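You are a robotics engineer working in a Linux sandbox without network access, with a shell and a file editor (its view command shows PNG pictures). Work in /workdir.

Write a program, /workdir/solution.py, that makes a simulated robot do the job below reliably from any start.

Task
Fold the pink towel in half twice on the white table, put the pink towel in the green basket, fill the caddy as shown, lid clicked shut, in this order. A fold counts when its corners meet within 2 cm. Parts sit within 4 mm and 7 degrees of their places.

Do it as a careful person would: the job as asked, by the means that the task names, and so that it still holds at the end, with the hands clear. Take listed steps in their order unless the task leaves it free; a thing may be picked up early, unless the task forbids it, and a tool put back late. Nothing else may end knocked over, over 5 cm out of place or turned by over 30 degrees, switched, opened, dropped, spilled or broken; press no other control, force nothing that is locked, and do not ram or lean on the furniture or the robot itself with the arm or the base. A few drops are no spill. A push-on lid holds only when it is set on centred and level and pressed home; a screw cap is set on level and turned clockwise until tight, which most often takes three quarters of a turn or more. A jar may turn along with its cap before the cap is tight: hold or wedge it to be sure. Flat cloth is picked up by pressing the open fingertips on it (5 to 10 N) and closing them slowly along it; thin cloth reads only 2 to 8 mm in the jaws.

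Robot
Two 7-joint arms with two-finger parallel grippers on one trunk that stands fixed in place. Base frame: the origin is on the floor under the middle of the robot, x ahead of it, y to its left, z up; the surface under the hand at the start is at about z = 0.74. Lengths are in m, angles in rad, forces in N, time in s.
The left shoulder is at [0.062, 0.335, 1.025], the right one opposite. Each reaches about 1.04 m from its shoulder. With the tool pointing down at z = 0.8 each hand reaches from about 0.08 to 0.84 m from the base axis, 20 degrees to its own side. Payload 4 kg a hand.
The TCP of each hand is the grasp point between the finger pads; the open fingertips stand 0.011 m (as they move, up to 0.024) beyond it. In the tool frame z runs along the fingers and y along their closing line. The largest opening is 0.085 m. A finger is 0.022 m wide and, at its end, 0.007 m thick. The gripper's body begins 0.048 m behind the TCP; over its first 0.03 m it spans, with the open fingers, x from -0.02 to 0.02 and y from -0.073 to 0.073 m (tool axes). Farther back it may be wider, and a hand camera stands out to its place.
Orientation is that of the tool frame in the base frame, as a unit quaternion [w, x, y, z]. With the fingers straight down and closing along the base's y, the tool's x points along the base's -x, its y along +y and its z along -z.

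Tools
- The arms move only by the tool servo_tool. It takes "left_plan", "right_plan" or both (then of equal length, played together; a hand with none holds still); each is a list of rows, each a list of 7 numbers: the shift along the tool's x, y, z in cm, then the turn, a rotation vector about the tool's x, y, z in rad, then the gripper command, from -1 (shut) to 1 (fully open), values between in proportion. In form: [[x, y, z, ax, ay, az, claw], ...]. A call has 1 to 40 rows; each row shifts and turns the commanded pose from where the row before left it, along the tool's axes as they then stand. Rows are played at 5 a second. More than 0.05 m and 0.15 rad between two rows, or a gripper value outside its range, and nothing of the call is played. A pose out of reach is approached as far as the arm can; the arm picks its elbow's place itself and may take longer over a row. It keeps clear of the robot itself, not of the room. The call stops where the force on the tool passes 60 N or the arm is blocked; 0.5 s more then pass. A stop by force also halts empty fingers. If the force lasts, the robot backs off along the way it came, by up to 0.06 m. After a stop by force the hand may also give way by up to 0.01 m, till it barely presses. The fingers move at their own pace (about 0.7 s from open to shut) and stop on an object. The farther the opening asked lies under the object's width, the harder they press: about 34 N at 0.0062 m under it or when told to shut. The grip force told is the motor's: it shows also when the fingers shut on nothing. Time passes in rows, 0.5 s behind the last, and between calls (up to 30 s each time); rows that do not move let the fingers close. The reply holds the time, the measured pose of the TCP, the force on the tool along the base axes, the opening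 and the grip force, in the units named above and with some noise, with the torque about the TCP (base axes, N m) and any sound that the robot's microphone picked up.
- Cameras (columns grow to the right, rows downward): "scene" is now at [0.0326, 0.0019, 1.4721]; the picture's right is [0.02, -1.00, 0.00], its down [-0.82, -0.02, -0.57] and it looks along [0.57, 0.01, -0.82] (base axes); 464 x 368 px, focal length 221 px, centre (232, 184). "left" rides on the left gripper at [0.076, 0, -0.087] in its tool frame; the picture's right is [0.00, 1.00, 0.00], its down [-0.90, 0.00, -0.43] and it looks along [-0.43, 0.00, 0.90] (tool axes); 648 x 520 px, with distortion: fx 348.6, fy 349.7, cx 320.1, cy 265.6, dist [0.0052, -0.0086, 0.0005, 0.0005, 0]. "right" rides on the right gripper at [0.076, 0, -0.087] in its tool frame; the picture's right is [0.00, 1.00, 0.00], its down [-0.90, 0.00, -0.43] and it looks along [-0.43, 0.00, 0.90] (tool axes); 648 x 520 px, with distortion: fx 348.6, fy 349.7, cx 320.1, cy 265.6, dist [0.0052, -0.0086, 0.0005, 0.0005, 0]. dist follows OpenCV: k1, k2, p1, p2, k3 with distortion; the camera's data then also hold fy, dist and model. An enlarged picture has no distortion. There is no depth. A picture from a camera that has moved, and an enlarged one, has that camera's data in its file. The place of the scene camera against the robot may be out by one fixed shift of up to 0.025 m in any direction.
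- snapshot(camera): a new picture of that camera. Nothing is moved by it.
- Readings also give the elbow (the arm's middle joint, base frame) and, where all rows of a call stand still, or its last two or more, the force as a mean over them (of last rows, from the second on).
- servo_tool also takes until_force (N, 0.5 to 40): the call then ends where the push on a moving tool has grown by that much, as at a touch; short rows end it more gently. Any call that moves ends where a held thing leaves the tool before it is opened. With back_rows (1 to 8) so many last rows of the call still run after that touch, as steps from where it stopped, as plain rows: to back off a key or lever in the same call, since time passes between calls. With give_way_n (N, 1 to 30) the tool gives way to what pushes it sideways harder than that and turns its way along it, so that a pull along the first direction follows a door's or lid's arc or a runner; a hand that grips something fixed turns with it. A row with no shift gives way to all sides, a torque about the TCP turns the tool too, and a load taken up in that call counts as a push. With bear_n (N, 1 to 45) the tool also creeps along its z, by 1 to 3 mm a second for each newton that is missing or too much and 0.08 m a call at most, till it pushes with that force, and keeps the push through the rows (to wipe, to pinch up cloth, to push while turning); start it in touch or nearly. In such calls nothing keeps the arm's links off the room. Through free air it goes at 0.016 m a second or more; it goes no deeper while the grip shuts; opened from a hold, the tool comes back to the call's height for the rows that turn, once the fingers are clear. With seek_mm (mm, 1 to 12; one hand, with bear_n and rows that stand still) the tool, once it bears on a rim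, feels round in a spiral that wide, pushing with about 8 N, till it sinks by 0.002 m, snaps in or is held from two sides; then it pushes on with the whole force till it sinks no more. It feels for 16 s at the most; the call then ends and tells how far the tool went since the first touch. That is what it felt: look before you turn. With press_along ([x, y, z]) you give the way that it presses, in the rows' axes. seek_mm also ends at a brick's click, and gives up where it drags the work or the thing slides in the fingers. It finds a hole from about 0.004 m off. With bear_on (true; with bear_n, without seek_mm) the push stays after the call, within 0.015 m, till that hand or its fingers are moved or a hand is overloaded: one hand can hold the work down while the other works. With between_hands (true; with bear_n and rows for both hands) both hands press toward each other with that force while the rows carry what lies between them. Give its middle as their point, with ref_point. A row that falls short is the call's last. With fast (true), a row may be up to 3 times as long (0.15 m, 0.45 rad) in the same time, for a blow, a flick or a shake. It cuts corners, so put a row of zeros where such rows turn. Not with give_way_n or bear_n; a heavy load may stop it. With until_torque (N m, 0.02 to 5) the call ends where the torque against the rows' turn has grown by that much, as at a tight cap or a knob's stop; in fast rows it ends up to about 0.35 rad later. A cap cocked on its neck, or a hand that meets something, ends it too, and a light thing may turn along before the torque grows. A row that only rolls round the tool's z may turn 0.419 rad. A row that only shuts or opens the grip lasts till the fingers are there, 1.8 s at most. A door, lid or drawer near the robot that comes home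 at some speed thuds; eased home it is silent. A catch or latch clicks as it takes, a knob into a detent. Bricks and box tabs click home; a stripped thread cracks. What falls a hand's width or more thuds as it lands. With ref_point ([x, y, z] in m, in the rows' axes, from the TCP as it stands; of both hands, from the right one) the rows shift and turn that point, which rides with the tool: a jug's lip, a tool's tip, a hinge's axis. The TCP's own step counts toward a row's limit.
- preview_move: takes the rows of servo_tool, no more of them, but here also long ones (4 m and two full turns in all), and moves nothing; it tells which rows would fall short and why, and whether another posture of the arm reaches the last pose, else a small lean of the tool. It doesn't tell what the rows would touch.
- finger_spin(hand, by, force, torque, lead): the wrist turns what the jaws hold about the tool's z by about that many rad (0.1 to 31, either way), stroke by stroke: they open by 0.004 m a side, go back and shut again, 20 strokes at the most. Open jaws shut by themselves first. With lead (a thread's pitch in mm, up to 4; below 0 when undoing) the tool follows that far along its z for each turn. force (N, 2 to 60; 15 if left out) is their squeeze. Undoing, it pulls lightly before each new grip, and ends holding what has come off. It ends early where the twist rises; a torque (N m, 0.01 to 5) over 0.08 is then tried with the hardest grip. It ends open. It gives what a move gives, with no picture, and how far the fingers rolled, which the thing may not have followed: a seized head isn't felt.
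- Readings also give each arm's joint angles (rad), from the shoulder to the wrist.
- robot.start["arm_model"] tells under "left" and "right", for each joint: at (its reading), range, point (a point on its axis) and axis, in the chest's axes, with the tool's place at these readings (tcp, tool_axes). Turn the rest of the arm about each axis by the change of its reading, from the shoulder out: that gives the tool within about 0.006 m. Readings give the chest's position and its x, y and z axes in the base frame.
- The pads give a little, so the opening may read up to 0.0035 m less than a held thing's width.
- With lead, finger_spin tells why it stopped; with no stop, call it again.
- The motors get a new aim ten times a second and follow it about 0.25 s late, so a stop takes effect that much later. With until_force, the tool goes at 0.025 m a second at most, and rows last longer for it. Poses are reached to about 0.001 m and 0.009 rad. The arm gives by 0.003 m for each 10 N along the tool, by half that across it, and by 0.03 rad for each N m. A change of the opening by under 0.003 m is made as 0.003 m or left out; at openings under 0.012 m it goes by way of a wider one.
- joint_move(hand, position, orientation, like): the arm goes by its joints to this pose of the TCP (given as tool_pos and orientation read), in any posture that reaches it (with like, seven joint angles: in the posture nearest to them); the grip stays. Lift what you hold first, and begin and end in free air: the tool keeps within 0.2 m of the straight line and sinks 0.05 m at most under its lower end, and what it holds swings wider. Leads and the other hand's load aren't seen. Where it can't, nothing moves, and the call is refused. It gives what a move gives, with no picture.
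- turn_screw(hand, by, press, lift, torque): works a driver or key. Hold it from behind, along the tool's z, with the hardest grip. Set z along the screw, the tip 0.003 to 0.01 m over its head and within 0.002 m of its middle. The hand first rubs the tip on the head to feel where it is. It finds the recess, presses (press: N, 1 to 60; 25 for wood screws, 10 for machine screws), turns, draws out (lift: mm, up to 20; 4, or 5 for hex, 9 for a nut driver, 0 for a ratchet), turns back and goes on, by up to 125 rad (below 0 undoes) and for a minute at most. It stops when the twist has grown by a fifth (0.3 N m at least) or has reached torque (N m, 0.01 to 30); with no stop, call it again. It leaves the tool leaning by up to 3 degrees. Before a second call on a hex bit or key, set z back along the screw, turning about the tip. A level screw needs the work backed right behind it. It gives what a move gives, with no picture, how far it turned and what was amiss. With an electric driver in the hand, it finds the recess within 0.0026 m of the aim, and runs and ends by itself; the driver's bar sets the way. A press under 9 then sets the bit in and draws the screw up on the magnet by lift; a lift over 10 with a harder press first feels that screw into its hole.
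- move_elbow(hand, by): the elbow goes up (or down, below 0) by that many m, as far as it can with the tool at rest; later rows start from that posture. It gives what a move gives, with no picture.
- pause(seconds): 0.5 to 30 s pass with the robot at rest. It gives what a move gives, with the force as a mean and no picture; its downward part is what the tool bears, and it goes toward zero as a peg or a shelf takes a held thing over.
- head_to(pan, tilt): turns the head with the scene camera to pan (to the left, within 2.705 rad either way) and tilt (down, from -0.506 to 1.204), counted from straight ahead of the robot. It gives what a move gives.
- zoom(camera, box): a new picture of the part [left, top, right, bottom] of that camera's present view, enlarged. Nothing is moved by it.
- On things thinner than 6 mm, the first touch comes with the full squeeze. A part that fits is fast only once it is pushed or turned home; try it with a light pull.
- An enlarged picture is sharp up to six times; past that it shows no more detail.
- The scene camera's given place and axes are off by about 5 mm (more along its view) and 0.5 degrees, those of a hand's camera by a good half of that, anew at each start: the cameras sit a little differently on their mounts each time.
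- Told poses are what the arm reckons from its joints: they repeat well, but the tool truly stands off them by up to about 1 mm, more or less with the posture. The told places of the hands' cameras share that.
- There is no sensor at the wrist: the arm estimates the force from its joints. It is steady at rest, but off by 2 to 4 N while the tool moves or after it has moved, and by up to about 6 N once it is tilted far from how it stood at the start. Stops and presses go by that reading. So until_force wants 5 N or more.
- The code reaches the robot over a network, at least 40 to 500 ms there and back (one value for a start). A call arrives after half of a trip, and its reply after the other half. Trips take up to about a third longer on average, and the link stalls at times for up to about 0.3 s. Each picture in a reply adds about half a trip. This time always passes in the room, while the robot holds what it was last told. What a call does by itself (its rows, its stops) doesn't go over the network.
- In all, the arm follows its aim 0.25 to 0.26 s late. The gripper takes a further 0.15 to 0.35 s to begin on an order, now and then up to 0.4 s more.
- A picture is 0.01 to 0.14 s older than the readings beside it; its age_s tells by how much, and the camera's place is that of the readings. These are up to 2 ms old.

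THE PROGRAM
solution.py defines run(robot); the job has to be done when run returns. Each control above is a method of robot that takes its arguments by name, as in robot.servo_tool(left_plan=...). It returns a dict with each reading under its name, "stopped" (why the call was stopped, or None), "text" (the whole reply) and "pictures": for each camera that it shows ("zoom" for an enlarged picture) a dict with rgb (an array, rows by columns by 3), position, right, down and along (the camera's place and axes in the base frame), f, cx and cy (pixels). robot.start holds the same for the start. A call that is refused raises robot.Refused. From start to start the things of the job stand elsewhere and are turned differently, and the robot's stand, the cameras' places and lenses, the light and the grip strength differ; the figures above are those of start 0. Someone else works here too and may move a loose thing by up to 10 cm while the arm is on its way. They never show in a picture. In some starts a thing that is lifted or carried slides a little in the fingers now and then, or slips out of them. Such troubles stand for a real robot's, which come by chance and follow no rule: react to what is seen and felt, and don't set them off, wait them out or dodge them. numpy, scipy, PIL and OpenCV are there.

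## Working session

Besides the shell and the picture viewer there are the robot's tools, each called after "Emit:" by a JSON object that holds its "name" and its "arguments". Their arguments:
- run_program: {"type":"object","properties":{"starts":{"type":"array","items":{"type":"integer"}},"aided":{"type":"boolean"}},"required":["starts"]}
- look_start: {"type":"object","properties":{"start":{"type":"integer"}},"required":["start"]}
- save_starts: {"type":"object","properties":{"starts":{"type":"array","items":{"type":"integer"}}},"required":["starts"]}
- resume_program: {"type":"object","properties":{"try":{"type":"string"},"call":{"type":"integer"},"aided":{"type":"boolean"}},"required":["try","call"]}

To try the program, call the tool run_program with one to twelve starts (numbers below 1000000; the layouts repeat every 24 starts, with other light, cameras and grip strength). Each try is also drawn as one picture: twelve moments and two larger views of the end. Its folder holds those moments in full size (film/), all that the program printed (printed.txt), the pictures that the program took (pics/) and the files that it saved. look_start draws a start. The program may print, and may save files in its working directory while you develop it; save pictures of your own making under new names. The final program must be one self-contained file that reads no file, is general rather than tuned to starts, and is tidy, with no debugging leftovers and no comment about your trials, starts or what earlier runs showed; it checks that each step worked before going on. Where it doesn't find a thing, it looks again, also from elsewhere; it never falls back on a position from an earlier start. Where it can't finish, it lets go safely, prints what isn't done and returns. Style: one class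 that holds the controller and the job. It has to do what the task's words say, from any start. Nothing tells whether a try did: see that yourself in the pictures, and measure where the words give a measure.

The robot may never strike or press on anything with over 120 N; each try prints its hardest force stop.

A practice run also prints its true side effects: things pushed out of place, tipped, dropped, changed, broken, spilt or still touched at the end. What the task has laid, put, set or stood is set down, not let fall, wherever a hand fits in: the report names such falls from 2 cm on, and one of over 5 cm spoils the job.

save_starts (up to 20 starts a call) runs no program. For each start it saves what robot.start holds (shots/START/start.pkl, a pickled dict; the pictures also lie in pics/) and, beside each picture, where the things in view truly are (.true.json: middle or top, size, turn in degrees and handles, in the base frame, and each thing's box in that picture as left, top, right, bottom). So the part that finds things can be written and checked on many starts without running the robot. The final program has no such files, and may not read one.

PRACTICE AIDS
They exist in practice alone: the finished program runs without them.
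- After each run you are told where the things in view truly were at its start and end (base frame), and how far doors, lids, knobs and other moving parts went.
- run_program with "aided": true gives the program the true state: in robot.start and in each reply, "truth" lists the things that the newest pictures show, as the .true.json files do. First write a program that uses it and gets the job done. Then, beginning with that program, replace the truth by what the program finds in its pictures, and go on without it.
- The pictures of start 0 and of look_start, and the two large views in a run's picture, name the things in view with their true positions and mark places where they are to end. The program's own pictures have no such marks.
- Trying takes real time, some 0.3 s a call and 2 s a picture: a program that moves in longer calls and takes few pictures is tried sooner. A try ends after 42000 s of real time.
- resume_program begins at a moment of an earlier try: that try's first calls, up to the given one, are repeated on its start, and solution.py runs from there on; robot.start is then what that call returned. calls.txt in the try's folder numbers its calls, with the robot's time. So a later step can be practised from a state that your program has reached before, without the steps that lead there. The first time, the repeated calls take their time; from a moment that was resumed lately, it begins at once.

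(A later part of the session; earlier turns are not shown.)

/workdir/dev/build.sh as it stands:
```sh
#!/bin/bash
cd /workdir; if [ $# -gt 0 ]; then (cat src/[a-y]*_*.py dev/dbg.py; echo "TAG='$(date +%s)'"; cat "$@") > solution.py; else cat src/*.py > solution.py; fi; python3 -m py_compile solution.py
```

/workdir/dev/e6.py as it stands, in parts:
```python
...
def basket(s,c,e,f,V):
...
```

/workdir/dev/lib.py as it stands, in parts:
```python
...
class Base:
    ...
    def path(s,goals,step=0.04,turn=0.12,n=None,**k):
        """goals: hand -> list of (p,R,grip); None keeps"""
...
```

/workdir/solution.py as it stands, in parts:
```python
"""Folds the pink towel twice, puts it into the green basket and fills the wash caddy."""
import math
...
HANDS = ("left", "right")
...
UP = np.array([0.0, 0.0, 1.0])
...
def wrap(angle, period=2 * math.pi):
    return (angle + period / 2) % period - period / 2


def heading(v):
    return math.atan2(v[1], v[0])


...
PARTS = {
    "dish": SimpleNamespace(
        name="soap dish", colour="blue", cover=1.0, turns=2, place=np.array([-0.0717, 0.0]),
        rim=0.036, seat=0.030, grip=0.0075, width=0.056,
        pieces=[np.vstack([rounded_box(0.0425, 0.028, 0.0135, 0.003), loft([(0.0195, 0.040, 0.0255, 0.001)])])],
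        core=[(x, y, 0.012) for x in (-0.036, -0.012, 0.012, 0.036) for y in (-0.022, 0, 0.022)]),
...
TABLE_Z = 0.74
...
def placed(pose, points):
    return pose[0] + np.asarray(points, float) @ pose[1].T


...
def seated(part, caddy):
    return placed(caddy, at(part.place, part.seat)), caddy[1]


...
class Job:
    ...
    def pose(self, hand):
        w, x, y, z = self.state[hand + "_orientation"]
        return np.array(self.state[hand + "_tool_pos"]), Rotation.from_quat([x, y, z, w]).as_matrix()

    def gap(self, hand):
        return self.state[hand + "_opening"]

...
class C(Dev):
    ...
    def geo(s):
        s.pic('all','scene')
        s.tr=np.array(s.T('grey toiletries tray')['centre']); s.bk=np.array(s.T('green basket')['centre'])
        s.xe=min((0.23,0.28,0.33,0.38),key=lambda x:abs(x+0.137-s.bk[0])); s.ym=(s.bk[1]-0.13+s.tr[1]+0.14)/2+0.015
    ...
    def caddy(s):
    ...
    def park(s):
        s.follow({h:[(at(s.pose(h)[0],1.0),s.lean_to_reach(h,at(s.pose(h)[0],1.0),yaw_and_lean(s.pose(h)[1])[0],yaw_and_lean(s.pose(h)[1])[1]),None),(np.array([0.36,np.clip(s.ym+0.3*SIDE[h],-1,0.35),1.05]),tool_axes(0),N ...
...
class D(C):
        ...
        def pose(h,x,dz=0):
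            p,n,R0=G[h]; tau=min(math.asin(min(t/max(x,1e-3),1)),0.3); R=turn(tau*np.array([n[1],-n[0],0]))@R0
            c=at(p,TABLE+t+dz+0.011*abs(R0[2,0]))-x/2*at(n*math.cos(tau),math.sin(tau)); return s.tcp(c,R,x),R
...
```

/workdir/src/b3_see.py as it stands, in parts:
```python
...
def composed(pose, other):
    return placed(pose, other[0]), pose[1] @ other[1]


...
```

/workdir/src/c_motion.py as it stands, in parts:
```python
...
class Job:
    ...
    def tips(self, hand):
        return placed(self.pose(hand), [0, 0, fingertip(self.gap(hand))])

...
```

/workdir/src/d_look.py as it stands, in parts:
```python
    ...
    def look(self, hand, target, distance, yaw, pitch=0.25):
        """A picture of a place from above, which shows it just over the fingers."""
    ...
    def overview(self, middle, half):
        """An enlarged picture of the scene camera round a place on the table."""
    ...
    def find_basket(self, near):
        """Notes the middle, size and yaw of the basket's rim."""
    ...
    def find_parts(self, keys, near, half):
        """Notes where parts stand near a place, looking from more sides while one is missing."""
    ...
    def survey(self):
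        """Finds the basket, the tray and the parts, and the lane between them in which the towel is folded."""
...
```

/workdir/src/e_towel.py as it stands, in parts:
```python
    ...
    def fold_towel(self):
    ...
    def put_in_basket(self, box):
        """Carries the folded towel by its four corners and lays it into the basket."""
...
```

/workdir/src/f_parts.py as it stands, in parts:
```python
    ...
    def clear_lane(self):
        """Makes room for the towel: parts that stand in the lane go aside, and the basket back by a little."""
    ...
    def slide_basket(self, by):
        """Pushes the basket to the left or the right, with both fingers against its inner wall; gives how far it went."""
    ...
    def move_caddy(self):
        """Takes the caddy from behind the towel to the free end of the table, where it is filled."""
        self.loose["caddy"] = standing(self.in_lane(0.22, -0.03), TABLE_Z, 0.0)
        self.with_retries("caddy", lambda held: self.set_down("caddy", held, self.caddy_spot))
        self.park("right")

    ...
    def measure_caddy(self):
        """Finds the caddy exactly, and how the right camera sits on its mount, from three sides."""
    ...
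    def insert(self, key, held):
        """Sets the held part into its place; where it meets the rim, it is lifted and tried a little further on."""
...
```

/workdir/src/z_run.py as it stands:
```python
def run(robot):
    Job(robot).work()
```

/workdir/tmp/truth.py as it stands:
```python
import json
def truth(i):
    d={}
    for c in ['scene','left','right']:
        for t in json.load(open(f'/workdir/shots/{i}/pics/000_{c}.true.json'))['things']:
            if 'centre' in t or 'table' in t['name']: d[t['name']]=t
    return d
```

```bash
cd /workdir && python3 - <<'E'
import sys; sys.path.insert(0,'tmp')
from truth import truth
L=[[*truth(i)['green basket']['centre'][:2],*truth(i)['grey toiletries tray']['centre'][:2]] for i in range(24)]
open('dev/dbg.py','w').write('''

import os, time, pickle, sys, traceback
LAYOUTS=np.array(%s)
'''%L+r'''
NAMES={'dish':'blue soap dish','soap':'yellow soap','lid':'soap dish lid','mug':'red tooth mug','tube':'toothpaste tube','comb':'wooden comb','brush':'orange toothbrush','caddy':'wash caddy'}
HT={'dish':.0195,'soap':.027,'lid':.023,'mug':.088,'tube':.124,'comb':.15,'brush':.178,'caddy':.036}
def fmt(v):
    if isinstance(v,SimpleNamespace): return '<'+' '.join(k+'='+fmt(x) for k,x in vars(v).items() if k in('tip','angle','flaw','inward','space','neighbour'))+'>'
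    if isinstance(v,dict): return '{'+' '.join('%s:%s'%(k,fmt(x)) for k,x in list(v.items())[:4])+'}' if 'rgb' not in v else 'pic'
    if isinstance(v,(list,tuple)): return '('+' '.join(fmt(x) for x in v[:5])+')'
    if isinstance(v,np.ndarray): return '['+' '.join('%.4g'%round(x,4) for x in v.ravel())+']' if v.size<=6 else 'A'
    if isinstance(v,float): return '%.4g'%v
    return 'f' if callable(v) else str(v)
class Dev(Job):
    def __init__(s,robot):
        s.t0=time.time(); s.calls=0; s.logf=open('log.txt','w'); s.depth=0; s.known={}; s.state=dict(robot.start)
        if 'scene' not in robot.start.get('pictures',{}): robot.start['pictures']=robot.snapshot(camera='scene')['pictures']; s.calls=1
        super().__init__(robot); s.note(robot.start)
        for h in HANDS:
            if s.state[h+'_opening']<0.083: s.opening[h]=0. if s.state[h+'_gripper_force']>3 else s.state[h+'_opening']
        try:
            v=[*s.known['green basket']['centre'][:2],*s.known['grey toiletries tray']['centre'][:2]]; s.layout=int(np.argmin(np.linalg.norm(LAYOUTS-v,axis=1)))
        except KeyError: s.layout=-1
    def note(s,r):
        for t in r.get('truth') or []:
            if 'centre' in t: s.known[t['name']]={**t,'call':s.calls}
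    def log(s,*a):
        print('[%d %.0fs r%.0f]'%(s.calls,s.state['time'],time.time()-s.t0),' '*s.depth,*[fmt(x) for x in a],file=s.logf,flush=True)
    def T(s,key):
        t=s.known.get(NAMES.get(key,key)); return t if t and t['call']>=s.calls-1 else None
    def err(s,key,pose):
        t=s.T(key)
        if t is None or pose is None: return 'n/a'
        c=placed(pose,[0,-0.0025*(key=='brush'),HT[key]/2])
        return 'err%s yaw%.0f tilt%.1f/%d'%(fmt(((c-t['centre'])*1000).round(1)),math.degrees(wrap(heading(pose[1][:,0])-math.radians(t['yaw']),math.pi)),math.degrees(math.acos(min(pose[1][2,2],1))),t['tilt'])
    def call(s,name,**k):
        s.calls+=1; r=super().call(name,**k); s.note(r)
        if name in ('snapshot','zoom'):
            f=sys._getframe(1)
            while f.f_code.co_name in('picture','look','overview','wrapped','<listcomp>','<dictcomp>','see_towel'): f=f.f_back
            p=r['pictures']['zoom' if name=='zoom' else k['camera']]; os.makedirs('my',exist_ok=True); n='my/%03d_%s'%(s.calls,f.f_code.co_name)
            cv2.imwrite(n+'.png',p['rgb'][:,:,::-1]); pickle.dump(({a:v for a,v in p.items() if a!='rgb'},r.get('truth'),{h:s.pose(h) for h in HANDS},k['camera']),open(n+'.pkl','wb'))
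            t=s.T('pink towel')
            if t and not s.filled and s.caddy is None and t['call']==s.calls: s.log('TOWEL',' '.join(fmt(np.array(c)) for c in t['own_corners']),'open',t.get('lies_open'),'top',t.get('top_z'))
        else:
            with open('moves.pkl','ab') as f: pickle.dump((s.calls,name,k,None,{a:b for a,b in r.items() if a not in ('pictures','truth')}),f)
        extra=[l for l in r['text'].split('\n') if not l.startswith(('left_','right_','chest','head','time','taken','left joints allow','right joints allow','stops so far','hardest press')) and 'cx and cy' not in l]
        if extra: s.log('>',name,' | '.join(e[:110] for e in extra))
        return r
    def snap(s,tag=None):
        if s.lane is not None: s.overview(s.lane.middle,0.3)
def traced(name,after=None):
    f=getattr(Job,name)
    def wrapped(s,*a,**k):
        if not after: s.log(name,*[x for x in a if not isinstance(x,tuple)])
        s.depth+=1
        try: r=f(s,*a,**k)
        except Exception as e: s.depth-=1; s.log('!!',name,repr(e)); raise
        s.depth-=1
        if after: s.log(name,*after(s,r,*a,**k))
        return r
    setattr(Dev,name,wrapped)
for n in 'survey clear_lane set_aside move_caddy pick insert press_lid fill lift_towel lift_anywhere spread_out hang_and_lay first_fold second_fold put_in_basket hands_free let_go'.split(): traced(n)
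traced('find_basket',lambda s,r,*a:(s.basket,s.T('green basket') and s.T('green basket')['centre']))
traced('mark_lane',lambda s,r:(s.lane.left,s.lane.right,s.lane.front,s.lane.middle))
traced('find_parts',lambda s,r,*a:('missing',r,'; '.join(k+' '+s.err(k,p) for k,p in s.loose.items())))
traced('seen',lambda s,r,key,*a:(key,s.err(key,r)))
traced('best_grip',lambda s,r,key:(key,r))
traced('close_in',lambda s,r,key,a:(key,a,'->',r,s.tips('right')))
traced('still_there',lambda s,r,key,p:(key,r,s.err(key,s.loose[key])))
traced('measure_caddy',lambda s,r:(s.err('caddy',s.caddy),s.mount['right']*1000))
traced('in_hand',lambda s,r,key,h:(key,'held',r[0],'same' if r is h else '','gap',s.gap('right'),s.err(key,composed(s.pose('right'),r)),'| caddy',s.err('caddy',s.caddy),'| foot',composed(s.pose('right'),r)[0][2]-TABLE_Z))
traced('check_seat',lambda s,r,key:(key,s.err(key,seated(PARTS[key],s.caddy))))
traced('take_corners',lambda s,r,c,*a,**k:(r,'gaps',[s.gap(h) for h in c],[s.tips(h) for h in c]))
traced('seen_anew',lambda s,r,h,c,z:(h,c.tip,'->',r))
traced('gather',lambda s,r,hands,w:([s.gap(h) for h in hands],[s.tips(h) for h in hands]))
traced('carry',lambda s,r,w,*a:([s.gap(h) for h in w[0]],[s.tips(h) for h in w[0]]))
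traced('near_corners',lambda s,r:(r,))
traced('trail_tip',lambda s,r:(r,))
traced('folded_shape',lambda s,r,*a:(r[0],))
def guarded(s,f):
    try: f()
    except Exception as e: s.log('END',traceback.format_exc()); print('END',repr(e))
''')
E
cat > dev/h1.py <<'E'
FILL={1,5,8,13,19,20}
def run(robot):
    s=Dev(robot); s.log('layout',s.layout)
    def fill():
        s.survey(); s.clear_lane(); s.park('left'); s.move_caddy(); s.measure_caddy(); s.find_parts(PARTS, s.tray[0][:2], (0.2, 0.26))
        for key in PARTS: s.fill(key)
        s.look('right',s.caddy[0]+0.05*UP,0.35,0.0)
        for key in PARTS: s.log('FINAL',key,s.err(key,seated(PARTS[key],s.caddy)))
    def towel():
        s.survey(); slid=s.clear_lane(); s.put_in_basket(s.fold_towel())
        if slid>0.03: s.slide_basket(-slid)
        s.find_basket(s.basket[0])
    guarded(s,fill if s.layout in FILL else towel)
E
dev/build.sh dev/h1.py && python3 -m pyflakes solution.py 2>/dev/null | head
```

```text
(no output)
```

Emit:
{"name": "run_program", "arguments": {"starts": [5,13,19,20,0,9,18,23], "aided": true}}

```text
start 5: the program ran to its end; ended at 451 s after 227 calls; force stops 0; side effects: none; picture: runs/024_start5/film.png
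truly, at the start (base frame, m): pink towel middle [0.417, -0.001, 0.76], its own corners [[0.45, 0.016, 0.743], [0.338, 0.068, 0.746], [0.362, -0.144, 0.743], [0.491, -0.063, 0.797]], 41% lying open; white table top [0.63, -0.26, 0.74], turned -90.0 degrees; green basket top [0.392, 0.378, 0.744], turned -89.0 degrees; wash caddy middle [0.557, 0.036, 0.758], turned -97.0 degrees; blue soap dish middle [0.344, -0.21, 0.754], turned -101.0 degrees; yellow soap middle [0.322, -0.321, 0.757], turned -101.0 degrees; red tooth mug middle [0.526, -0.246, 0.788], turned -101.0 degrees; toothpaste tube middle [0.421, -0.308, 0.806], turned -86.0 degrees; wooden comb middle [0.468, -0.351, 0.819], turned -101.0 degrees; orange toothbrush middle [0.518, -0.377, 0.833], turned -101.0 degrees; soap dish lid middle [0.433, -0.227, 0.755], turned -101.0 degrees; grey toiletries tray middle [0.427, -0.282, 0.762], turned -101.0 degrees; wash caddy leaflet middle [0.733, 0.007, 0.873], turned -92.0 degrees; green basket middle [0.392, 0.378, 0.76], turned -89.0 degrees
truly, at the end (base frame, m): pink towel middle [0.419, -0.001, 0.758], its own corners [[0.45, 0.016, 0.743], [0.338, 0.068, 0.746], [0.362, -0.144, 0.743], [0.557, -0.067, 0.746]], 45% lying open; green basket top [0.392, 0.378, 0.744], turned -89.0 degrees; wash caddy middle [0.411, -0.619, 0.758], turned -90.0 degrees; blue soap dish middle [0.41, -0.548, 0.78], turned 90.0 degrees; yellow soap middle [0.411, -0.549, 0.787], turned 90.0 degrees; red tooth mug middle [0.56, -0.538, 0.784], turned 166.0 degrees; toothpaste tube middle [0.421, -0.308, 0.806], turned -86.0 degrees; wooden comb middle [0.468, -0.351, 0.819], turned -101.0 degrees; orange toothbrush middle [0.518, -0.377, 0.833], turned -101.0 degrees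; soap dish lid middle [0.433, -0.227, 0.755], turned -101.0 degrees; grey toiletries tray middle [0.427, -0.282, 0.762], turned -101.0 degrees; green basket middle [0.392, 0.378, 0.76], turned -89.0 degrees; wash caddy leaflet middle [0.733, 0.007, 0.873], turned -92.0 degrees
END RuntimeError('the lid could not be gripped')

start 13: the program ran to its end; ended at 151 s after 68 calls; force stops 0; side effects: none; picture: runs/024_start13/film.png
truly, at the start (base frame, m): pink towel middle [0.516, 0.106, 0.757], its own corners [[0.563, 0.118, 0.743], [0.461, 0.211, 0.747], [0.444, -0.026, 0.743], [0.638, 0.015, 0.744]], 43% lying open; white table top [0.78, -0.21, 0.74], turned -90.0 degrees; green basket top [0.516, 0.428, 0.744], turned -83.0 degrees; wash caddy middle [0.703, 0.089, 0.758], turned 96.0 degrees; blue soap dish middle [0.489, -0.194, 0.754], turned -87.0 degrees; yellow soap middle [0.494, -0.306, 0.757], turned -87.0 degrees; red tooth mug middle [0.687, -0.166, 0.788], turned -19.0 degrees; toothpaste tube middle [0.637, -0.078, 0.802], turned -3.0 degrees; wooden comb middle [0.643, -0.301, 0.819], turned -87.0 degrees; orange toothbrush middle [0.697, -0.314, 0.833], turned -87.0 degrees; soap dish lid middle [0.579, -0.189, 0.755], turned -87.0 degrees; green basket middle [0.516, 0.428, 0.76], turned -83.0 degrees; grey toiletries tray middle [0.586, -0.244, 0.762], turned -87.0 degrees
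truly, at the end (base frame, m): pink towel middle [0.516, 0.106, 0.757], its own corners [[0.563, 0.118, 0.743], [0.461, 0.211, 0.747], [0.444, -0.026, 0.743], [0.638, 0.015, 0.744]], 43% lying open; green basket top [0.516, 0.428, 0.744], turned -83.0 degrees; wash caddy middle [0.703, 0.089, 0.758], turned 96.0 degrees; blue soap dish middle [0.489, -0.194, 0.754], turned -87.0 degrees; yellow soap middle [0.494, -0.306, 0.757], turned -87.0 degrees; red tooth mug middle [0.687, -0.166, 0.788], turned -19.0 degrees; toothpaste tube middle [0.637, -0.078, 0.802], turned -3.0 degrees; wooden comb middle [0.643, -0.301, 0.819], turned -87.0 degrees; orange toothbrush middle [0.697, -0.314, 0.833], turned -87.0 degrees; soap dish lid middle [0.579, -0.189, 0.755], turned -87.0 degrees; grey toiletries tray middle [0.586, -0.244, 0.762], turned -87.0 degrees; wash caddy leaflet middle [0.918, 0.032, 0.873], turned -88.0 degrees; green basket middle [0.516, 0.428, 0.76], turned -83.0 degrees
END RuntimeError('the toothpaste could not be gripped')

start 19: the program ran to its end; ended at 393 s after 221 calls; force stops 0; side effects: none; picture: runs/024_start19/film.png
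truly, at the start (base frame, m): pink towel middle [0.47, 0.057, 0.757], its own corners [[0.499, 0.067, 0.743], [0.405, 0.148, 0.744], [0.394, -0.081, 0.743], [0.578, -0.05, 0.752]], 44% lying open; white table top [0.73, -0.26, 0.74], turned -90.0 degrees; green basket top [0.451, 0.39, 0.744], turned -89.0 degrees; wash caddy middle [0.629, 0.034, 0.758], turned -96.0 degrees; blue soap dish middle [0.436, -0.233, 0.754], turned -103.0 degrees; yellow soap middle [0.412, -0.343, 0.757], turned -103.0 degrees; red tooth mug middle [0.645, -0.253, 0.788], turned -41.0 degrees; toothpaste tube middle [0.491, -0.387, 0.806], turned -52.0 degrees; wooden comb middle [0.556, -0.377, 0.819], turned -103.0 degrees; orange toothbrush middle [0.606, -0.403, 0.833], turned -103.0 degrees; soap dish lid middle [0.533, -0.273, 0.755], turned 32.0 degrees; grey toiletries tray middle [0.517, -0.307, 0.762], turned -103.0 degrees; green basket middle [0.451, 0.39, 0.76], turned -89.0 degrees
truly, at the end (base frame, m): pink towel middle [0.47, 0.057, 0.757], its own corners [[0.499, 0.067, 0.743], [0.405, 0.148, 0.744], [0.394, -0.081, 0.743], [0.579, -0.052, 0.745]], 44% lying open; white table top [0.73, -0.26, 0.74], turned -90.0 degrees; green basket top [0.451, 0.39, 0.744], turned -89.0 degrees; wash caddy middle [0.415, -0.644, 0.758], turned -90.0 degrees; blue soap dish middle [0.415, -0.572, 0.78], turned 90.0 degrees; yellow soap middle [0.415, -0.559, 0.796], turned 90.0 degrees; red tooth mug middle [0.645, -0.253, 0.788], turned -41.0 degrees; toothpaste tube middle [0.491, -0.387, 0.806], turned -52.0 degrees; wooden comb middle [0.556, -0.377, 0.819], turned -103.0 degrees; orange toothbrush middle [0.606, -0.403, 0.833], turned -103.0 degrees; soap dish lid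 middle [0.533, -0.273, 0.755], turned 32.0 degrees; yellow t-shirt middle [0.693, -0.871, 0.772], its own corners (two of the hem, then the upper outer ends) [[0.614, -0.875, 0.741], [0.686, -0.867, 0.741], [0.742, -0.969, 0.741], [0.638, -0.794, 0.741]], the middle of its top edge [0.777, -0.894, 0.745], 20% lying open; green basket middle [0.451, 0.39, 0.76], turned -89.0 degrees
Trying again: the soap does not go in
END RuntimeError('the soap does not stand where it can be seen')

start 20: the program ran to its end; ended at 227 s after 114 calls; force stops 0; side effects: none; picture: runs/024_start20/film.png
truly, at the start (base frame, m): pink towel middle [0.47, 0.005, 0.76], its own corners [[0.494, 0.112, 0.743], [0.397, 0.062, 0.743], [0.414, -0.121, 0.743], [0.58, -0.093, 0.779]], 40% lying open; white table top [0.73, -0.31, 0.74], turned -90.0 degrees; green basket top [0.462, 0.342, 0.744], turned -91.0 degrees; wash caddy middle [0.582, 0.01, 0.758], turned 114.0 degrees; blue soap dish middle [0.426, -0.259, 0.754], turned -88.0 degrees; yellow soap middle [0.43, -0.372, 0.757], turned -88.0 degrees; red tooth mug middle [0.608, -0.283, 0.788], turned -92.0 degrees; toothpaste tube middle [0.51, -0.371, 0.806], turned -88.0 degrees; wooden comb middle [0.579, -0.368, 0.819], turned -88.0 degrees; orange toothbrush middle [0.633, -0.382, 0.833], turned -88.0 degrees; soap dish lid middle [0.516, -0.256, 0.755], turned -88.0 degrees; grey toiletries tray middle [0.523, -0.31, 0.762], turned -88.0 degrees; green basket middle [0.462, 0.342, 0.76], turned -91.0 degrees
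truly, at the end (base frame, m): pink towel middle [0.474, 0.008, 0.757], its own corners [[0.518, 0.15, 0.743], [0.397, 0.063, 0.744], [0.414, -0.121, 0.743], [0.595, -0.085, 0.759]], 47% lying open; white table top [0.73, -0.31, 0.74], turned -90.0 degrees; green basket top [0.462, 0.342, 0.744], turned -91.0 degrees; wash caddy middle [0.421, -0.648, 0.758], turned -90.0 degrees; blue soap dish middle [0.426, -0.259, 0.754], turned -88.0 degrees; yellow soap middle [0.43, -0.372, 0.757], turned -88.0 degrees; red tooth mug middle [0.608, -0.283, 0.788], turned -92.0 degrees; toothpaste tube middle [0.51, -0.371, 0.806], turned -88.0 degrees; wooden comb middle [0.579, -0.368, 0.819], turned -88.0 degrees; soap dish lid middle [0.516, -0.256, 0.755], turned -88.0 degrees; grey toiletries tray middle [0.523, -0.31, 0.762], turned -88.0 degrees; green basket middle [0.462, 0.342, 0.76], turned -91.0 degrees
END RuntimeError('the soap dish could not be gripped')

start 0: the program ran to its end; ended at 500 s after 201 calls; force stops 1, the hardest at 66 N; side effects: towel basket was pushed out of place; picture: runs/024_start0/film.png
truly, at the start (base frame, m): pink towel middle [0.487, -0.048, 0.757], its own corners [[0.515, -0.036, 0.743], [0.418, 0.044, 0.744], [0.443, -0.177, 0.743], [0.621, -0.115, 0.744]], 42% lying open; white table top [0.73, -0.31, 0.74], turned -90.0 degrees; green basket top [0.473, 0.22, 0.744], turned -94.0 degrees; wash caddy middle [0.661, -0.01, 0.758], turned -83.0 degrees; blue soap dish middle [0.439, -0.246, 0.754], turned -102.0 degrees; yellow soap middle [0.416, -0.356, 0.757], turned -102.0 degrees; red tooth mug middle [0.657, -0.263, 0.788], turned 134.0 degrees; toothpaste tube middle [0.496, -0.453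, 0.802], turned -17.0 degrees; wooden comb middle [0.559, -0.389, 0.819], turned -102.0 degrees; orange toothbrush middle [0.61, -0.415, 0.833], turned -102.0 degrees; soap dish lid middle [0.532, -0.256, 0.755], turned -96.0 degrees; grey toiletries tray middle [0.521, -0.319, 0.762], turned -102.0 degrees; green basket middle [0.473, 0.22, 0.76], turned -94.0 degrees; wash caddy leaflet middle [0.867, -0.018, 0.873], turned -95.0 degrees
truly, at the end (base frame, m): pink towel middle [0.495, 0.276, 0.762], its own corners [[0.461, 0.17, 0.747], [0.462, 0.292, 0.752], [0.472, 0.283, 0.747], [0.485, 0.258, 0.747]], 30% lying open; white table top [0.73, -0.31, 0.74], turned -90.0 degrees; green basket top [0.476, 0.287, 0.744], turned -94.0 degrees; wash caddy middle [0.435, -0.661, 0.758], turned -90.0 degrees; blue soap dish middle [0.439, -0.246, 0.754], turned -102.0 degrees; yellow soap middle [0.416, -0.356, 0.757], turned -102.0 degrees; red tooth mug middle [0.584, -0.58, 0.784], turned 45.0 degrees; toothpaste tube middle [0.496, -0.453, 0.802], turned -17.0 degrees; wooden comb middle [0.558, -0.388, 0.819], turned -102.0 degrees; soap dish lid middle [0.532, -0.256, 0.755], turned -96.0 degrees; green basket middle [0.476, 0.287, 0.76], turned -94.0 degrees; grey toiletries tray middle [0.521, -0.319, 0.762], turned -102.0 degrees
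Starting again with the towel: the towel's near edge does not lie flat
Starting again with the towel: the towel's corner is gone
Starting again with the towel: the towel's corner is gone
Starting again with the towel: the towel's corner is gone
END RuntimeError('the towel is not folded')

start 9: the program ran to its end; ended at 420 s after 175 calls; force stops 0; side effects: none; picture: runs/024_start9/film.png
truly, at the start (base frame, m): pink towel middle [0.523, -0.013, 0.76], its own corners [[0.555, -0.006, 0.743], [0.455, 0.068, 0.746], [0.465, -0.153, 0.743], [0.629, -0.038, 0.806]], 37% lying open; white table top [0.78, -0.31, 0.74], turned -90.0 degrees; green basket top [0.505, 0.333, 0.744], turned -86.0 degrees; wash caddy middle [0.641, -0.076, 0.758], turned -145.0 degrees; blue soap dish middle [0.481, -0.28, 0.754], turned -103.0 degrees; yellow soap middle [0.456, -0.39, 0.757], turned -103.0 degrees; red tooth mug middle [0.676, -0.297, 0.788], turned -130.0 degrees; toothpaste tube middle [0.674, -0.391, 0.806], turned -39.0 degrees; wooden comb middle [0.6, -0.425, 0.819], turned -103.0 degrees; orange toothbrush middle [0.649, -0.452, 0.833], turned -103.0 degrees; soap dish lid middle [0.578, -0.294, 0.755], turned 168.0 degrees; grey toiletries tray middle [0.561, -0.355, 0.762], turned -103.0 degrees; green basket middle [0.505, 0.333, 0.76], turned -86.0 degrees
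truly, at the end (base frame, m): pink towel middle [0.523, 0.305, 0.766], its own corners [[0.566, 0.242, 0.748], [0.511, 0.344, 0.755], [0.49, 0.348, 0.747], [0.482, 0.226, 0.75]], 28% lying open; white table top [0.78, -0.31, 0.74], turned -90.0 degrees; green basket top [0.505, 0.333, 0.744], turned -86.0 degrees; wash caddy middle [0.466, -0.698, 0.758], turned -90.0 degrees; blue soap dish middle [0.481, -0.28, 0.754], turned -103.0 degrees; yellow soap middle [0.456, -0.39, 0.757], turned -103.0 degrees; red tooth mug middle [0.676, -0.297, 0.788], turned -130.0 degrees; toothpaste tube middle [0.674, -0.391, 0.806], turned -39.0 degrees; wooden comb middle [0.6, -0.425, 0.819], turned -103.0 degrees; soap dish lid middle [0.578, -0.294, 0.755], turned 168.0 degrees; green basket middle [0.505, 0.333, 0.76], turned -86.0 degrees; grey toiletries tray middle [0.561, -0.355, 0.762], turned -103.0 degrees
Starting again with the towel: the towel's near edge does not lie flat
Starting again with the towel: the towel's corner is gone
Starting again with the towel: the towel's corner is gone
Starting again with the towel: the towel's corner is gone
END RuntimeError('the towel is not folded')

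start 18: the program ran to its end; ended at 360 s after 149 calls; force stops 0; side effects: none; picture: runs/024_start18/film.png
truly, at the start (base frame, m): pink towel middle [0.543, 0.298, 0.765], its own corners [[0.577, 0.303, 0.743], [0.478, 0.378, 0.746], [0.502, 0.167, 0.743], [0.661, 0.222, 0.787]], 36% lying open; white table top [0.78, -0.01, 0.74], turned -90.0 degrees; green basket top [0.526, 0.603, 0.744], turned -88.0 degrees; wash caddy middle [0.624, 0.263, 0.758], turned -139.0 degrees; blue soap dish middle [0.459, 0.071, 0.754], turned -90.0 degrees; yellow soap middle [0.459, -0.042, 0.757], turned -90.0 degrees; red tooth mug middle [0.675, 0.056, 0.788], turned 46.0 degrees; toothpaste tube middle [0.522, -0.077, 0.806], turned 20.0 degrees; wooden comb middle [0.607, -0.044, 0.819], turned -90.0 degrees; orange toothbrush middle [0.661, -0.059, 0.833], turned -90.0 degrees; soap dish lid middle [0.549, 0.071, 0.755], turned -90.0 degrees; green basket middle [0.526, 0.603, 0.76], turned -88.0 degrees; grey toiletries tray middle [0.554, 0.016, 0.762], turned -90.0 degrees
truly, at the end (base frame, m): pink towel middle [0.532, 0.554, 0.765], its own corners [[0.5, 0.44, 0.759], [0.504, 0.521, 0.747], [0.505, 0.627, 0.747], [0.545, 0.52, 0.753]], 27% lying open; white table top [0.78, -0.01, 0.74], turned -90.0 degrees; green basket top [0.526, 0.603, 0.744], turned -88.0 degrees; wash caddy middle [0.486, -0.325, 0.758], turned -90.0 degrees; blue soap dish middle [0.459, 0.071, 0.754], turned -90.0 degrees; yellow soap middle [0.459, -0.042, 0.757], turned -90.0 degrees; red tooth mug middle [0.634, -0.242, 0.784], turned -68.0 degrees; toothpaste tube middle [0.522, -0.077, 0.806], turned 20.0 degrees; wooden comb middle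 [0.607, -0.044, 0.819], turned -90.0 degrees; orange toothbrush middle [0.661, -0.059, 0.833], turned -90.0 degrees; soap dish lid middle [0.549, 0.071, 0.755], turned -90.0 degrees; green basket middle [0.526, 0.603, 0.76], turned -88.0 degrees
Starting again with the towel: the towel did not open into a triangle
Starting again with the towel: the towel's corner is gone
Starting again with the towel: the towel could not be carried: a hand fell short
Starting again with the towel: the towel's corner is gone
END RuntimeError('the towel is not folded')

start 23: the program ran to its end; ended at 86 s after 41 calls; force stops 0; side effects: none; picture: runs/024_start23/film.png
truly, at the start (base frame, m): pink towel middle [0.42, 0.147, 0.766], its own corners [[0.458, 0.153, 0.743], [0.354, 0.229, 0.746], [0.383, 0.005, 0.745], [0.547, 0.114, 0.799]], 35% lying open; white table top [0.63, -0.16, 0.74], turned -90.0 degrees; green basket top [0.386, 0.478, 0.744], turned -90.0 degrees; wash caddy middle [0.5, 0.143, 0.758], turned -109.0 degrees; blue soap dish middle [0.322, -0.098, 0.754], turned -85.0 degrees; yellow soap middle [0.332, -0.21, 0.757], turned -85.0 degrees; red tooth mug middle [0.51, -0.061, 0.788], turned -149.0 degrees; toothpaste tube middle [0.412, -0.205, 0.806], turned -85.0 degrees; wooden comb middle [0.48, -0.199, 0.819], turned -85.0 degrees; orange toothbrush middle [0.536, -0.209, 0.833], turned -85.0 degrees; soap dish lid middle [0.412, -0.09, 0.755], turned -85.0 degrees; grey toiletries tray middle [0.422, -0.144, 0.762], turned -85.0 degrees; green basket middle [0.386, 0.478, 0.76], turned -90.0 degrees; wash caddy leaflet middle [0.81, 0.07, 0.873], turned -73.0 degrees
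truly, at the end (base frame, m): pink towel middle [0.42, 0.147, 0.766], its own corners [[0.458, 0.153, 0.743], [0.354, 0.229, 0.746], [0.383, 0.005, 0.745], [0.547, 0.114, 0.799]], 35% lying open; white table top [0.63, -0.16, 0.74], turned -90.0 degrees; green basket top [0.386, 0.478, 0.744], turned -90.0 degrees; wash caddy middle [0.5, 0.143, 0.758], turned -109.0 degrees; blue soap dish middle [0.322, -0.098, 0.754], turned -85.0 degrees; yellow soap middle [0.332, -0.21, 0.757], turned -85.0 degrees; red tooth mug middle [0.559, -0.398, 0.784], turned 99.0 degrees; toothpaste tube middle [0.412, -0.205, 0.806], turned -85.0 degrees; wooden comb middle [0.48, -0.199, 0.819], turned -85.0 degrees; orange toothbrush middle [0.536, -0.209, 0.833], turned -85.0 degrees; soap dish lid middle [0.412, -0.09, 0.755], turned -85.0 degrees; wash caddy leaflet middle [0.81, 0.07, 0.873], turned -73.0 degrees; grey toiletries tray middle [0.422, -0.144, 0.762], turned -85.0 degrees; green basket middle [0.386, 0.478, 0.76], turned -90.0 degrees
END RuntimeError("the towel's corner is gone")
```

```bash
cd /workdir; L(){ grep -v TOWEL runs/024_start$1/log.txt | grep -v best_grip | cut -c1-${2:-210}; }; L 20 | head -48; echo; L 13 | sed -n 6,20p
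```

```text
[0 0s r0]  layout 20
[0 0s r0]  survey
[8 21s r49]   find_basket ([0.4601 0.3399] [0.2188 0.2495] -0.01613) (0.462 0.342 0.76)
[12 28s r68]   find_parts missing () dish err[-0.2 -0.5 -2.1] yaw1 tilt0.0/0; soap err[0.3 -0.8 0.3] yaw0 tilt0.0/0; lid err[0.8 0.4 -0.3] yaw-0 tilt0.0/0; mug err[1.5 -0.4 0.6] yaw-88 tilt0.0/0; tube err[5.3 1
[12 28s r68]   mark_lane 0.2134 -0.1862 0.3507 [0.5007 0.0434]
[14 31s r74]  clear_lane
[16 37s r87]  move_caddy
[16 37s r87]   pick caddy
[19 42s r100]     seen caddy err[-0.6 1.3 1.8] yaw0 tilt0.0/0
[23 47s r112]     seen caddy err[-1 1.4 1.5] yaw0 tilt0.0/0
[26 51s r129]     still_there caddy True err[-1 1.4 1.5] yaw0 tilt0.0/0
[26 51s r129]    close_in caddy 0 -> 0 [0.5811 0.0114 0.7511]
[32 67s r197]   > servo_tool stopped in row 10 (right hand): the force on the tool changed by as much as was asked; the commanded pose now 
[39 78s r222]   seen caddy err[1.4 -1.1 1.8] yaw-0 tilt0.0/0
[51 104s r282]  measure_caddy err[-0.8 -0.3 0] yaw-0 tilt0.0/0 [-0.7854 1.822 2.611 -2.627 -0.5871 -0.211]
[56 115s r307]  find_parts missing () dish err[-0.9 -0.1 -2.3] yaw0 tilt0.0/0; soap err[-0.4 -0.9 -0.9] yaw0 tilt0.0/0; lid err[-0.1 0 -0.6] yaw-0 tilt0.0/0; mug err[0 -1.1 0.6] yaw-88 tilt0.0/0; tube err[1.7 -
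[56 115s r307]  fill dish
[56 115s r307]   pick dish
[59 122s r322]     seen dish err[0.1 -0.6 -0.2] yaw-0 tilt0.0/0
[64 132s r341]     seen dish n/a
[64 132s r341]    close_in dish 0 -> None [0.4255 -0.26 0.8252]
[69 141s r358]     seen dish err[-0.2 -0.7 -0.2] yaw0 tilt0.0/0
[74 151s r379]     seen dish n/a
[74 151s r379]    close_in dish 0 -> None [0.4259 -0.2587 0.8253]
[79 160s r398]     seen dish err[-0 -0.6 -0.2] yaw0 tilt0.0/0
[84 170s r420]     seen dish n/a
[84 170s r420]    close_in dish 0.004 -> None [0.4265 -0.2601 0.8256]
[89 179s r440]     seen dish err[0.1 -0.8 -0.2] yaw0 tilt0.0/0
[94 189s r460]     seen dish n/a
[94 189s r460]    close_in dish -0.004 -> None [0.4254 -0.2604 0.8246]
[99 198s r482]     seen dish err[-0.2 -0.7 -0.2] yaw0 tilt0.0/0
[104 208s r501]     seen dish n/a
[104 208s r501]    close_in dish 0 -> None [0.4262 -0.2596 0.8253]
[109 217s r518]     seen dish err[0 -0.4 -0.2] yaw0 tilt0.0/0
[114 227s r536]     seen dish n/a
[114 227s r536]    close_in dish 0 -> None [0.4262 -0.2592 0.8251]
[114 227s r536]   !! pick RuntimeError('the soap dish could not be gripped')
[114 227s r536]  !! fill RuntimeError('the soap dish could not be gripped')
[114 227s r536]  END Traceback (most recent call last):
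  File "solution.py", line 1525, in guarded
    try: f()
         ~^^
  File "solution.py", line 1533, in fill
    for key in PARTS: s.fill(key)
                      ~~~~~~^^^^^
  File "solution.py", line 1500, in wrapped
    try: r=f(s,*a,**k)
           ~^^^^^^^^^^

[16 38s r79]  clear_lane
[16 38s r79]   set_aside tube
[16 38s r79]    pick tube
[19 42s r88]      seen tube err[2.5 1.1 0] yaw-2 tilt0.0/0
[23 52s r107]      seen tube n/a
[23 52s r107]     close_in tube 0 -> None [0.6398 -0.0768 0.9036]
[28 62s r126]      seen tube err[5.1 0.6 0] yaw-1 tilt0.0/0
[32 71s r144]      seen tube n/a
[32 71s r144]     close_in tube 0 -> None [0.6419 -0.0771 0.9038]
[37 82s r164]      seen tube err[-4.3 1.9 0] yaw-2 tilt0.0/0
[41 91s r183]      seen tube n/a
[41 91s r183]     close_in tube 0.004 -> None [0.6322 -0.0763 0.904]
[46 101s r204]      seen tube err[0.9 0.9 0] yaw1 tilt0.0/0
[50 110s r223]      seen tube n/a
[50 110s r223]     close_in tube -0.004 -> None [0.6373 -0.0778 0.9034]
```

```bash
cd /workdir && L(){ grep -v TOWEL runs/024_start$1/log.txt | grep -v best_grip | sed 's/stopped in row/stop/; s/the force on the tool changed by as much as was asked.*/FORCE/' | cut -c1-${2:-200}; }; L 19 | grep -v "n/a$" | grep -v "None" | sed -n 4,75p
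```

```text
[12 30s r71]   find_parts missing () dish err[-1.5 1.2 -1.4] yaw1 tilt0.0/0; soap err[-2.4 0.8 0.2] yaw-1 tilt0.0/0; lid err[-0.2 2.9 0.4] yaw0 tilt0.0/0; mug err[-2 2.7 -1.2] yaw41 tilt0.0/0; tube er
[12 30s r71]   mark_lane 0.2568 -0.1561 0.3441 [0.4941 0.0868]
[14 33s r77]  clear_lane
[16 40s r90]  move_caddy
[16 40s r90]   pick caddy
[19 45s r102]     seen caddy err[-2.6 0.7 0.4] yaw-0 tilt0.0/0
[23 50s r113]     seen caddy err[-2.4 0.6 0.4] yaw-0 tilt0.0/0
[26 54s r123]     still_there caddy True err[-2.4 0.6 0.4] yaw-0 tilt0.0/0
[26 54s r123]    close_in caddy 0 -> 3.142 [0.6264 0.035 0.7509]
[32 70s r169]   > servo_tool stop 10 (right hand): FORCE
[39 86s r205]   seen caddy err[-1 3.6 0.8] yaw0 tilt0.0/0
[51 113s r266]  measure_caddy err[-0.4 0.8 0] yaw0 tilt0.0/0 [2.736 -0.2393 0.2574 -1.718 -0.6949 -0.3137]
[56 124s r290]  find_parts missing () dish err[-0.1 1.3 -3.7] yaw1 tilt0.0/0; soap err[-0.2 -0 -0.6] yaw1 tilt0.0/0; lid err[0 0.2 -0.6] yaw1 tilt0.0/0; mug err[0.2 1 -1.5] yaw41 tilt0.0/0; tube err[0
[56 124s r290]  fill dish
[56 124s r290]   pick dish
[59 133s r307]     seen dish err[1 0.7 -0.2] yaw0 tilt0.0/0
[64 143s r327]     seen dish err[0.7 1 -0.2] yaw1 tilt0.0/0
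[67 147s r337]     still_there dish True err[0.7 1 -0.2] yaw1 tilt0.0/0
[67 147s r337]    close_in dish 0 -> 0 [0.4368 -0.232 0.7595]
[69 151s r347]   insert dish
[72 157s r367]    in_hand dish held [-0.0002 0.0008 0.0294]  gap 0.056 err[-0.7 0.2 0.1] yaw0 tilt0.3/0 | caddy err[-0.2 0.9 0] yaw0 tilt0.0/0 | foot 0.1534
[75 161s r377]    in_hand dish held [-0.0002 0.0007 0.0285]  gap 0.056 err[-0.4 -0.8 0.1] yaw-0 tilt0.3/0 | caddy err[-0.5 1.4 0] yaw0 tilt0.0/0 | foot 0.08639
[78 164s r387]    in_hand dish held [-0.0002 0.0003 0.0285]  gap 0.056 err[-0.4 -0.5 0.4] yaw0 tilt0.2/0 | caddy err[-0.4 1.3 0] yaw0 tilt0.0/0 | foot 0.05163
[80 168s r396]    > servo_tool stop 8 (right hand): FORCE
[81 168s r399]    in_hand dish held [-0.0002 0.0003 0.0281]  gap 0.056 err[-0.4 -0.2 -0.2] yaw-0 tilt0.3/0 | caddy err[-0.4 1.5 0] yaw0 tilt0.0/0 | foot 0.0361
[83 170s r406]    in_hand dish held [-0.0002 0 0.0287]  gap 0.056 err[-0.3 -0.6 0.2] yaw0 tilt0.3/0 | caddy err[-0.3 1.4 0] yaw-0 tilt0.0/0 | foot 0.05243
[85 174s r416]    > servo_tool stop 8 (right hand): FORCE
[86 174s r418]    in_hand dish held [-0.0002 0.0004 0.0288]  gap 0.056 err[-0.8 -1 0.3] yaw0 tilt0.1/1 | caddy err[-0.5 1.5 0] yaw0 tilt0.0/0 | foot 0.03553
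[88 176s r425]    in_hand dish held [-0.0002 0.0002 0.0289]  gap 0.056 err[0 -0.7 0] yaw0 tilt0.1/1 | caddy err[-0.4 1.3 0] yaw0 tilt0.0/0 | foot 0.0523
[90 180s r437]    > servo_tool stop 11 (right hand): FORCE
[91 180s r439]    in_hand dish held [-0.0002 -0 0.0288]  gap 0.056 err[-0.1 -0.2 -0] yaw-0 tilt0.1/0 | caddy err[-0.3 1.4 0] yaw0 tilt0.0/0 | foot 0.03021
[94 184s r448]   check_seat dish err[-0.3 1 -0.2] yaw0 tilt0.0/0
[94 184s r448]  fill soap
[94 184s r448]   pick soap
[99 191s r464]     seen soap err[-0.4 0.6 0.5] yaw1 tilt0.0/0
[104 202s r487]     seen soap err[1.7 8.6 0.5] yaw1 tilt0.0/0
[107 206s r496]     still_there soap True err[1.7 8.6 0.5] yaw1 tilt0.0/0
[107 206s r496]    close_in soap 0 -> 0 [0.4159 -0.3231 0.7651]
[109 210s r506]   insert soap
[112 216s r523]    in_hand soap held [-0.0117 -0 0.0391] same gap 0.04 err[0.4 -9.8 0.7] yaw0 tilt0.1/0 | caddy err[-0.2 0.9 0] yaw0 tilt0.0/0 | foot 0.1532
[115 219s r532]    in_hand soap held [-0.0117 -0 0.0391] same gap 0.04 err[0.2 -9.5 0.4] yaw0 tilt0.3/0 | caddy err[-0.4 1.1 0] yaw0 tilt0.0/0 | foot 0.0999
[118 222s r540]    in_hand soap held [-0.0117 -0 0.0391] same gap 0.04 err[-0.1 -9.1 -0.3] yaw-0 tilt0.2/0 | caddy err[-0.4 1.4 0] yaw0 tilt0.0/0 | foot 0.06517
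[120 226s r551]    > servo_tool stop 9 (right hand): FORCE
[121 226s r553]    in_hand soap held [-0.0117 -0 0.0391] same gap 0.04 err[0.3 -9.2 -0.3] yaw0 tilt0.4/1 | caddy err[-0.3 1.2 0] yaw0 tilt0.0/0 | foot 0.04917
[123 228s r559]    in_hand soap held [-0.0117 -0 0.0391] same gap 0.04 err[-0.1 -8.4 -0.2] yaw0 tilt0.2/0 | caddy err[-0.5 1.3 0] yaw0 tilt0.0/0 | foot 0.06526
[125 232s r569]    > servo_tool stop 9 (right hand): FORCE
[126 232s r571]    in_hand soap held [-0.0117 -0 0.0391] same gap 0.04 err[-0.8 -9.1 -0.2] yaw-0 tilt0.2/0 | caddy err[-0.4 1.2 0] yaw0 tilt0.0/0 | foot 0.04934
[128 234s r578]    in_hand soap held [-0.0117 -0 0.0391] same gap 0.04 err[0.1 -8.7 0.5] yaw-0 tilt0.1/0 | caddy err[-0.5 1.3 0] yaw0 tilt0.0/0 | foot 0.06502
[130 238s r589]    > servo_tool stop 8 (right hand): FORCE
[131 238s r590]    in_hand soap held [-0.0117 -0 0.0391] same gap 0.04 err[-0 -9.1 -0.1] yaw0 tilt0.3/0 | caddy err[-0.3 1.1 0] yaw0 tilt0.0/0 | foot 0.04935
[133 240s r596]    in_hand soap held [-0.0117 -0 0.0391] same gap 0.04 err[-0.3 -8.8 0.4] yaw-0 tilt0.6/0 | caddy err[-0.5 1.2 0] yaw0 tilt0.0/0 | foot 0.06491
[135 243s r607]    > servo_tool stop 8 (right hand): FORCE
[136 243s r609]    in_hand soap held [-0.0117 -0 0.0391] same gap 0.04 err[-0.6 -8.5 -0.4] yaw-0 tilt0.2/0 | caddy err[-0.4 1.4 0] yaw0 tilt0.0/0 | foot 0.04914
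[138 245s r615]    in_hand soap held [-0.0117 -0 0.0391] same gap 0.04 err[-0.5 -8.6 -0.3] yaw0 tilt0.2/0 | caddy err[-0.6 1.2 0] yaw0 tilt0.0/0 | foot 0.0652
[140 250s r628]    > servo_tool stop 9 (right hand): FORCE
[141 250s r631]    in_hand soap held [-0.0117 -0 0.0391] same gap 0.04 err[0.1 -9.4 -0.3] yaw0 tilt0.5/1 | caddy err[-0.5 1.4 0] yaw0 tilt0.0/0 | foot 0.0492
[143 252s r638]    in_hand soap held [-0.0117 -0 0.0391] same gap 0.04 err[0.1 -9.5 -0.2] yaw0 tilt0.9/1 | caddy err[-0.4 1.5 0] yaw0 tilt0.0/0 | foot 0.06533
[145 256s r651]    > servo_tool stop 8 (right hand): FORCE
[146 256s r653]    in_hand soap held [-0.0117 -0 0.0391] same gap 0.04 err[0.1 -8.7 -0.7] yaw0 tilt0.7/1 | caddy err[-0.4 1.3 0] yaw0 tilt0.0/0 | foot 0.04884
[148 258s r661]    in_hand soap held [-0.0117 -0 0.0391] same gap 0.04 err[0.2 -9 0.5] yaw0 tilt0.4/0 | caddy err[-0.3 1.2 0] yaw0 tilt0.0/0 | foot 0.06602
[150 263s r673]    > servo_tool stop 9 (right hand): FORCE
[151 263s r675]    in_hand soap held [-0.0117 -0 0.0391] same gap 0.04 err[-0.3 -9.2 -0.1] yaw0 tilt0.1/0 | caddy err[-0.5 1.4 0] yaw0 tilt0.0/0 | foot 0.04842
[153 265s r681]    in_hand soap held [-0.0117 -0 0.0391] same gap 0.04 err[-0.6 -9.5 0.3] yaw0 tilt0.3/0 | caddy err[-0.4 1.3 0] yaw0 tilt0.0/0 | foot 0.06584
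[155 269s r694]    > servo_tool stop 8 (right hand): FORCE
[156 269s r696]    in_hand soap held [-0.0117 -0 0.0391] same gap 0.04 err[-0.4 -8.6 -0.1] yaw0 tilt0.3/1 | caddy err[-0.6 1.2 0] yaw0 tilt0.0/0 | foot 0.04935
[157 271s r701]   !! insert RuntimeError('the soap does not go in')
[157 271s r701]   hands_free
[158 273s r706]    > servo_tool stop 5 (right hand): FORCE
[160 276s r712]   pick soap
[169 289s r735]     seen soap err[-4.3 -39.6 -42.5] yaw6 tilt0.0/16
[181 313s r779]     seen soap err[-8.2 19.4 -42.5] yaw2 tilt0.0/16
[193 336s r818]     seen soap err[-9 9.1 -42.5] yaw2 tilt0.0/16
```

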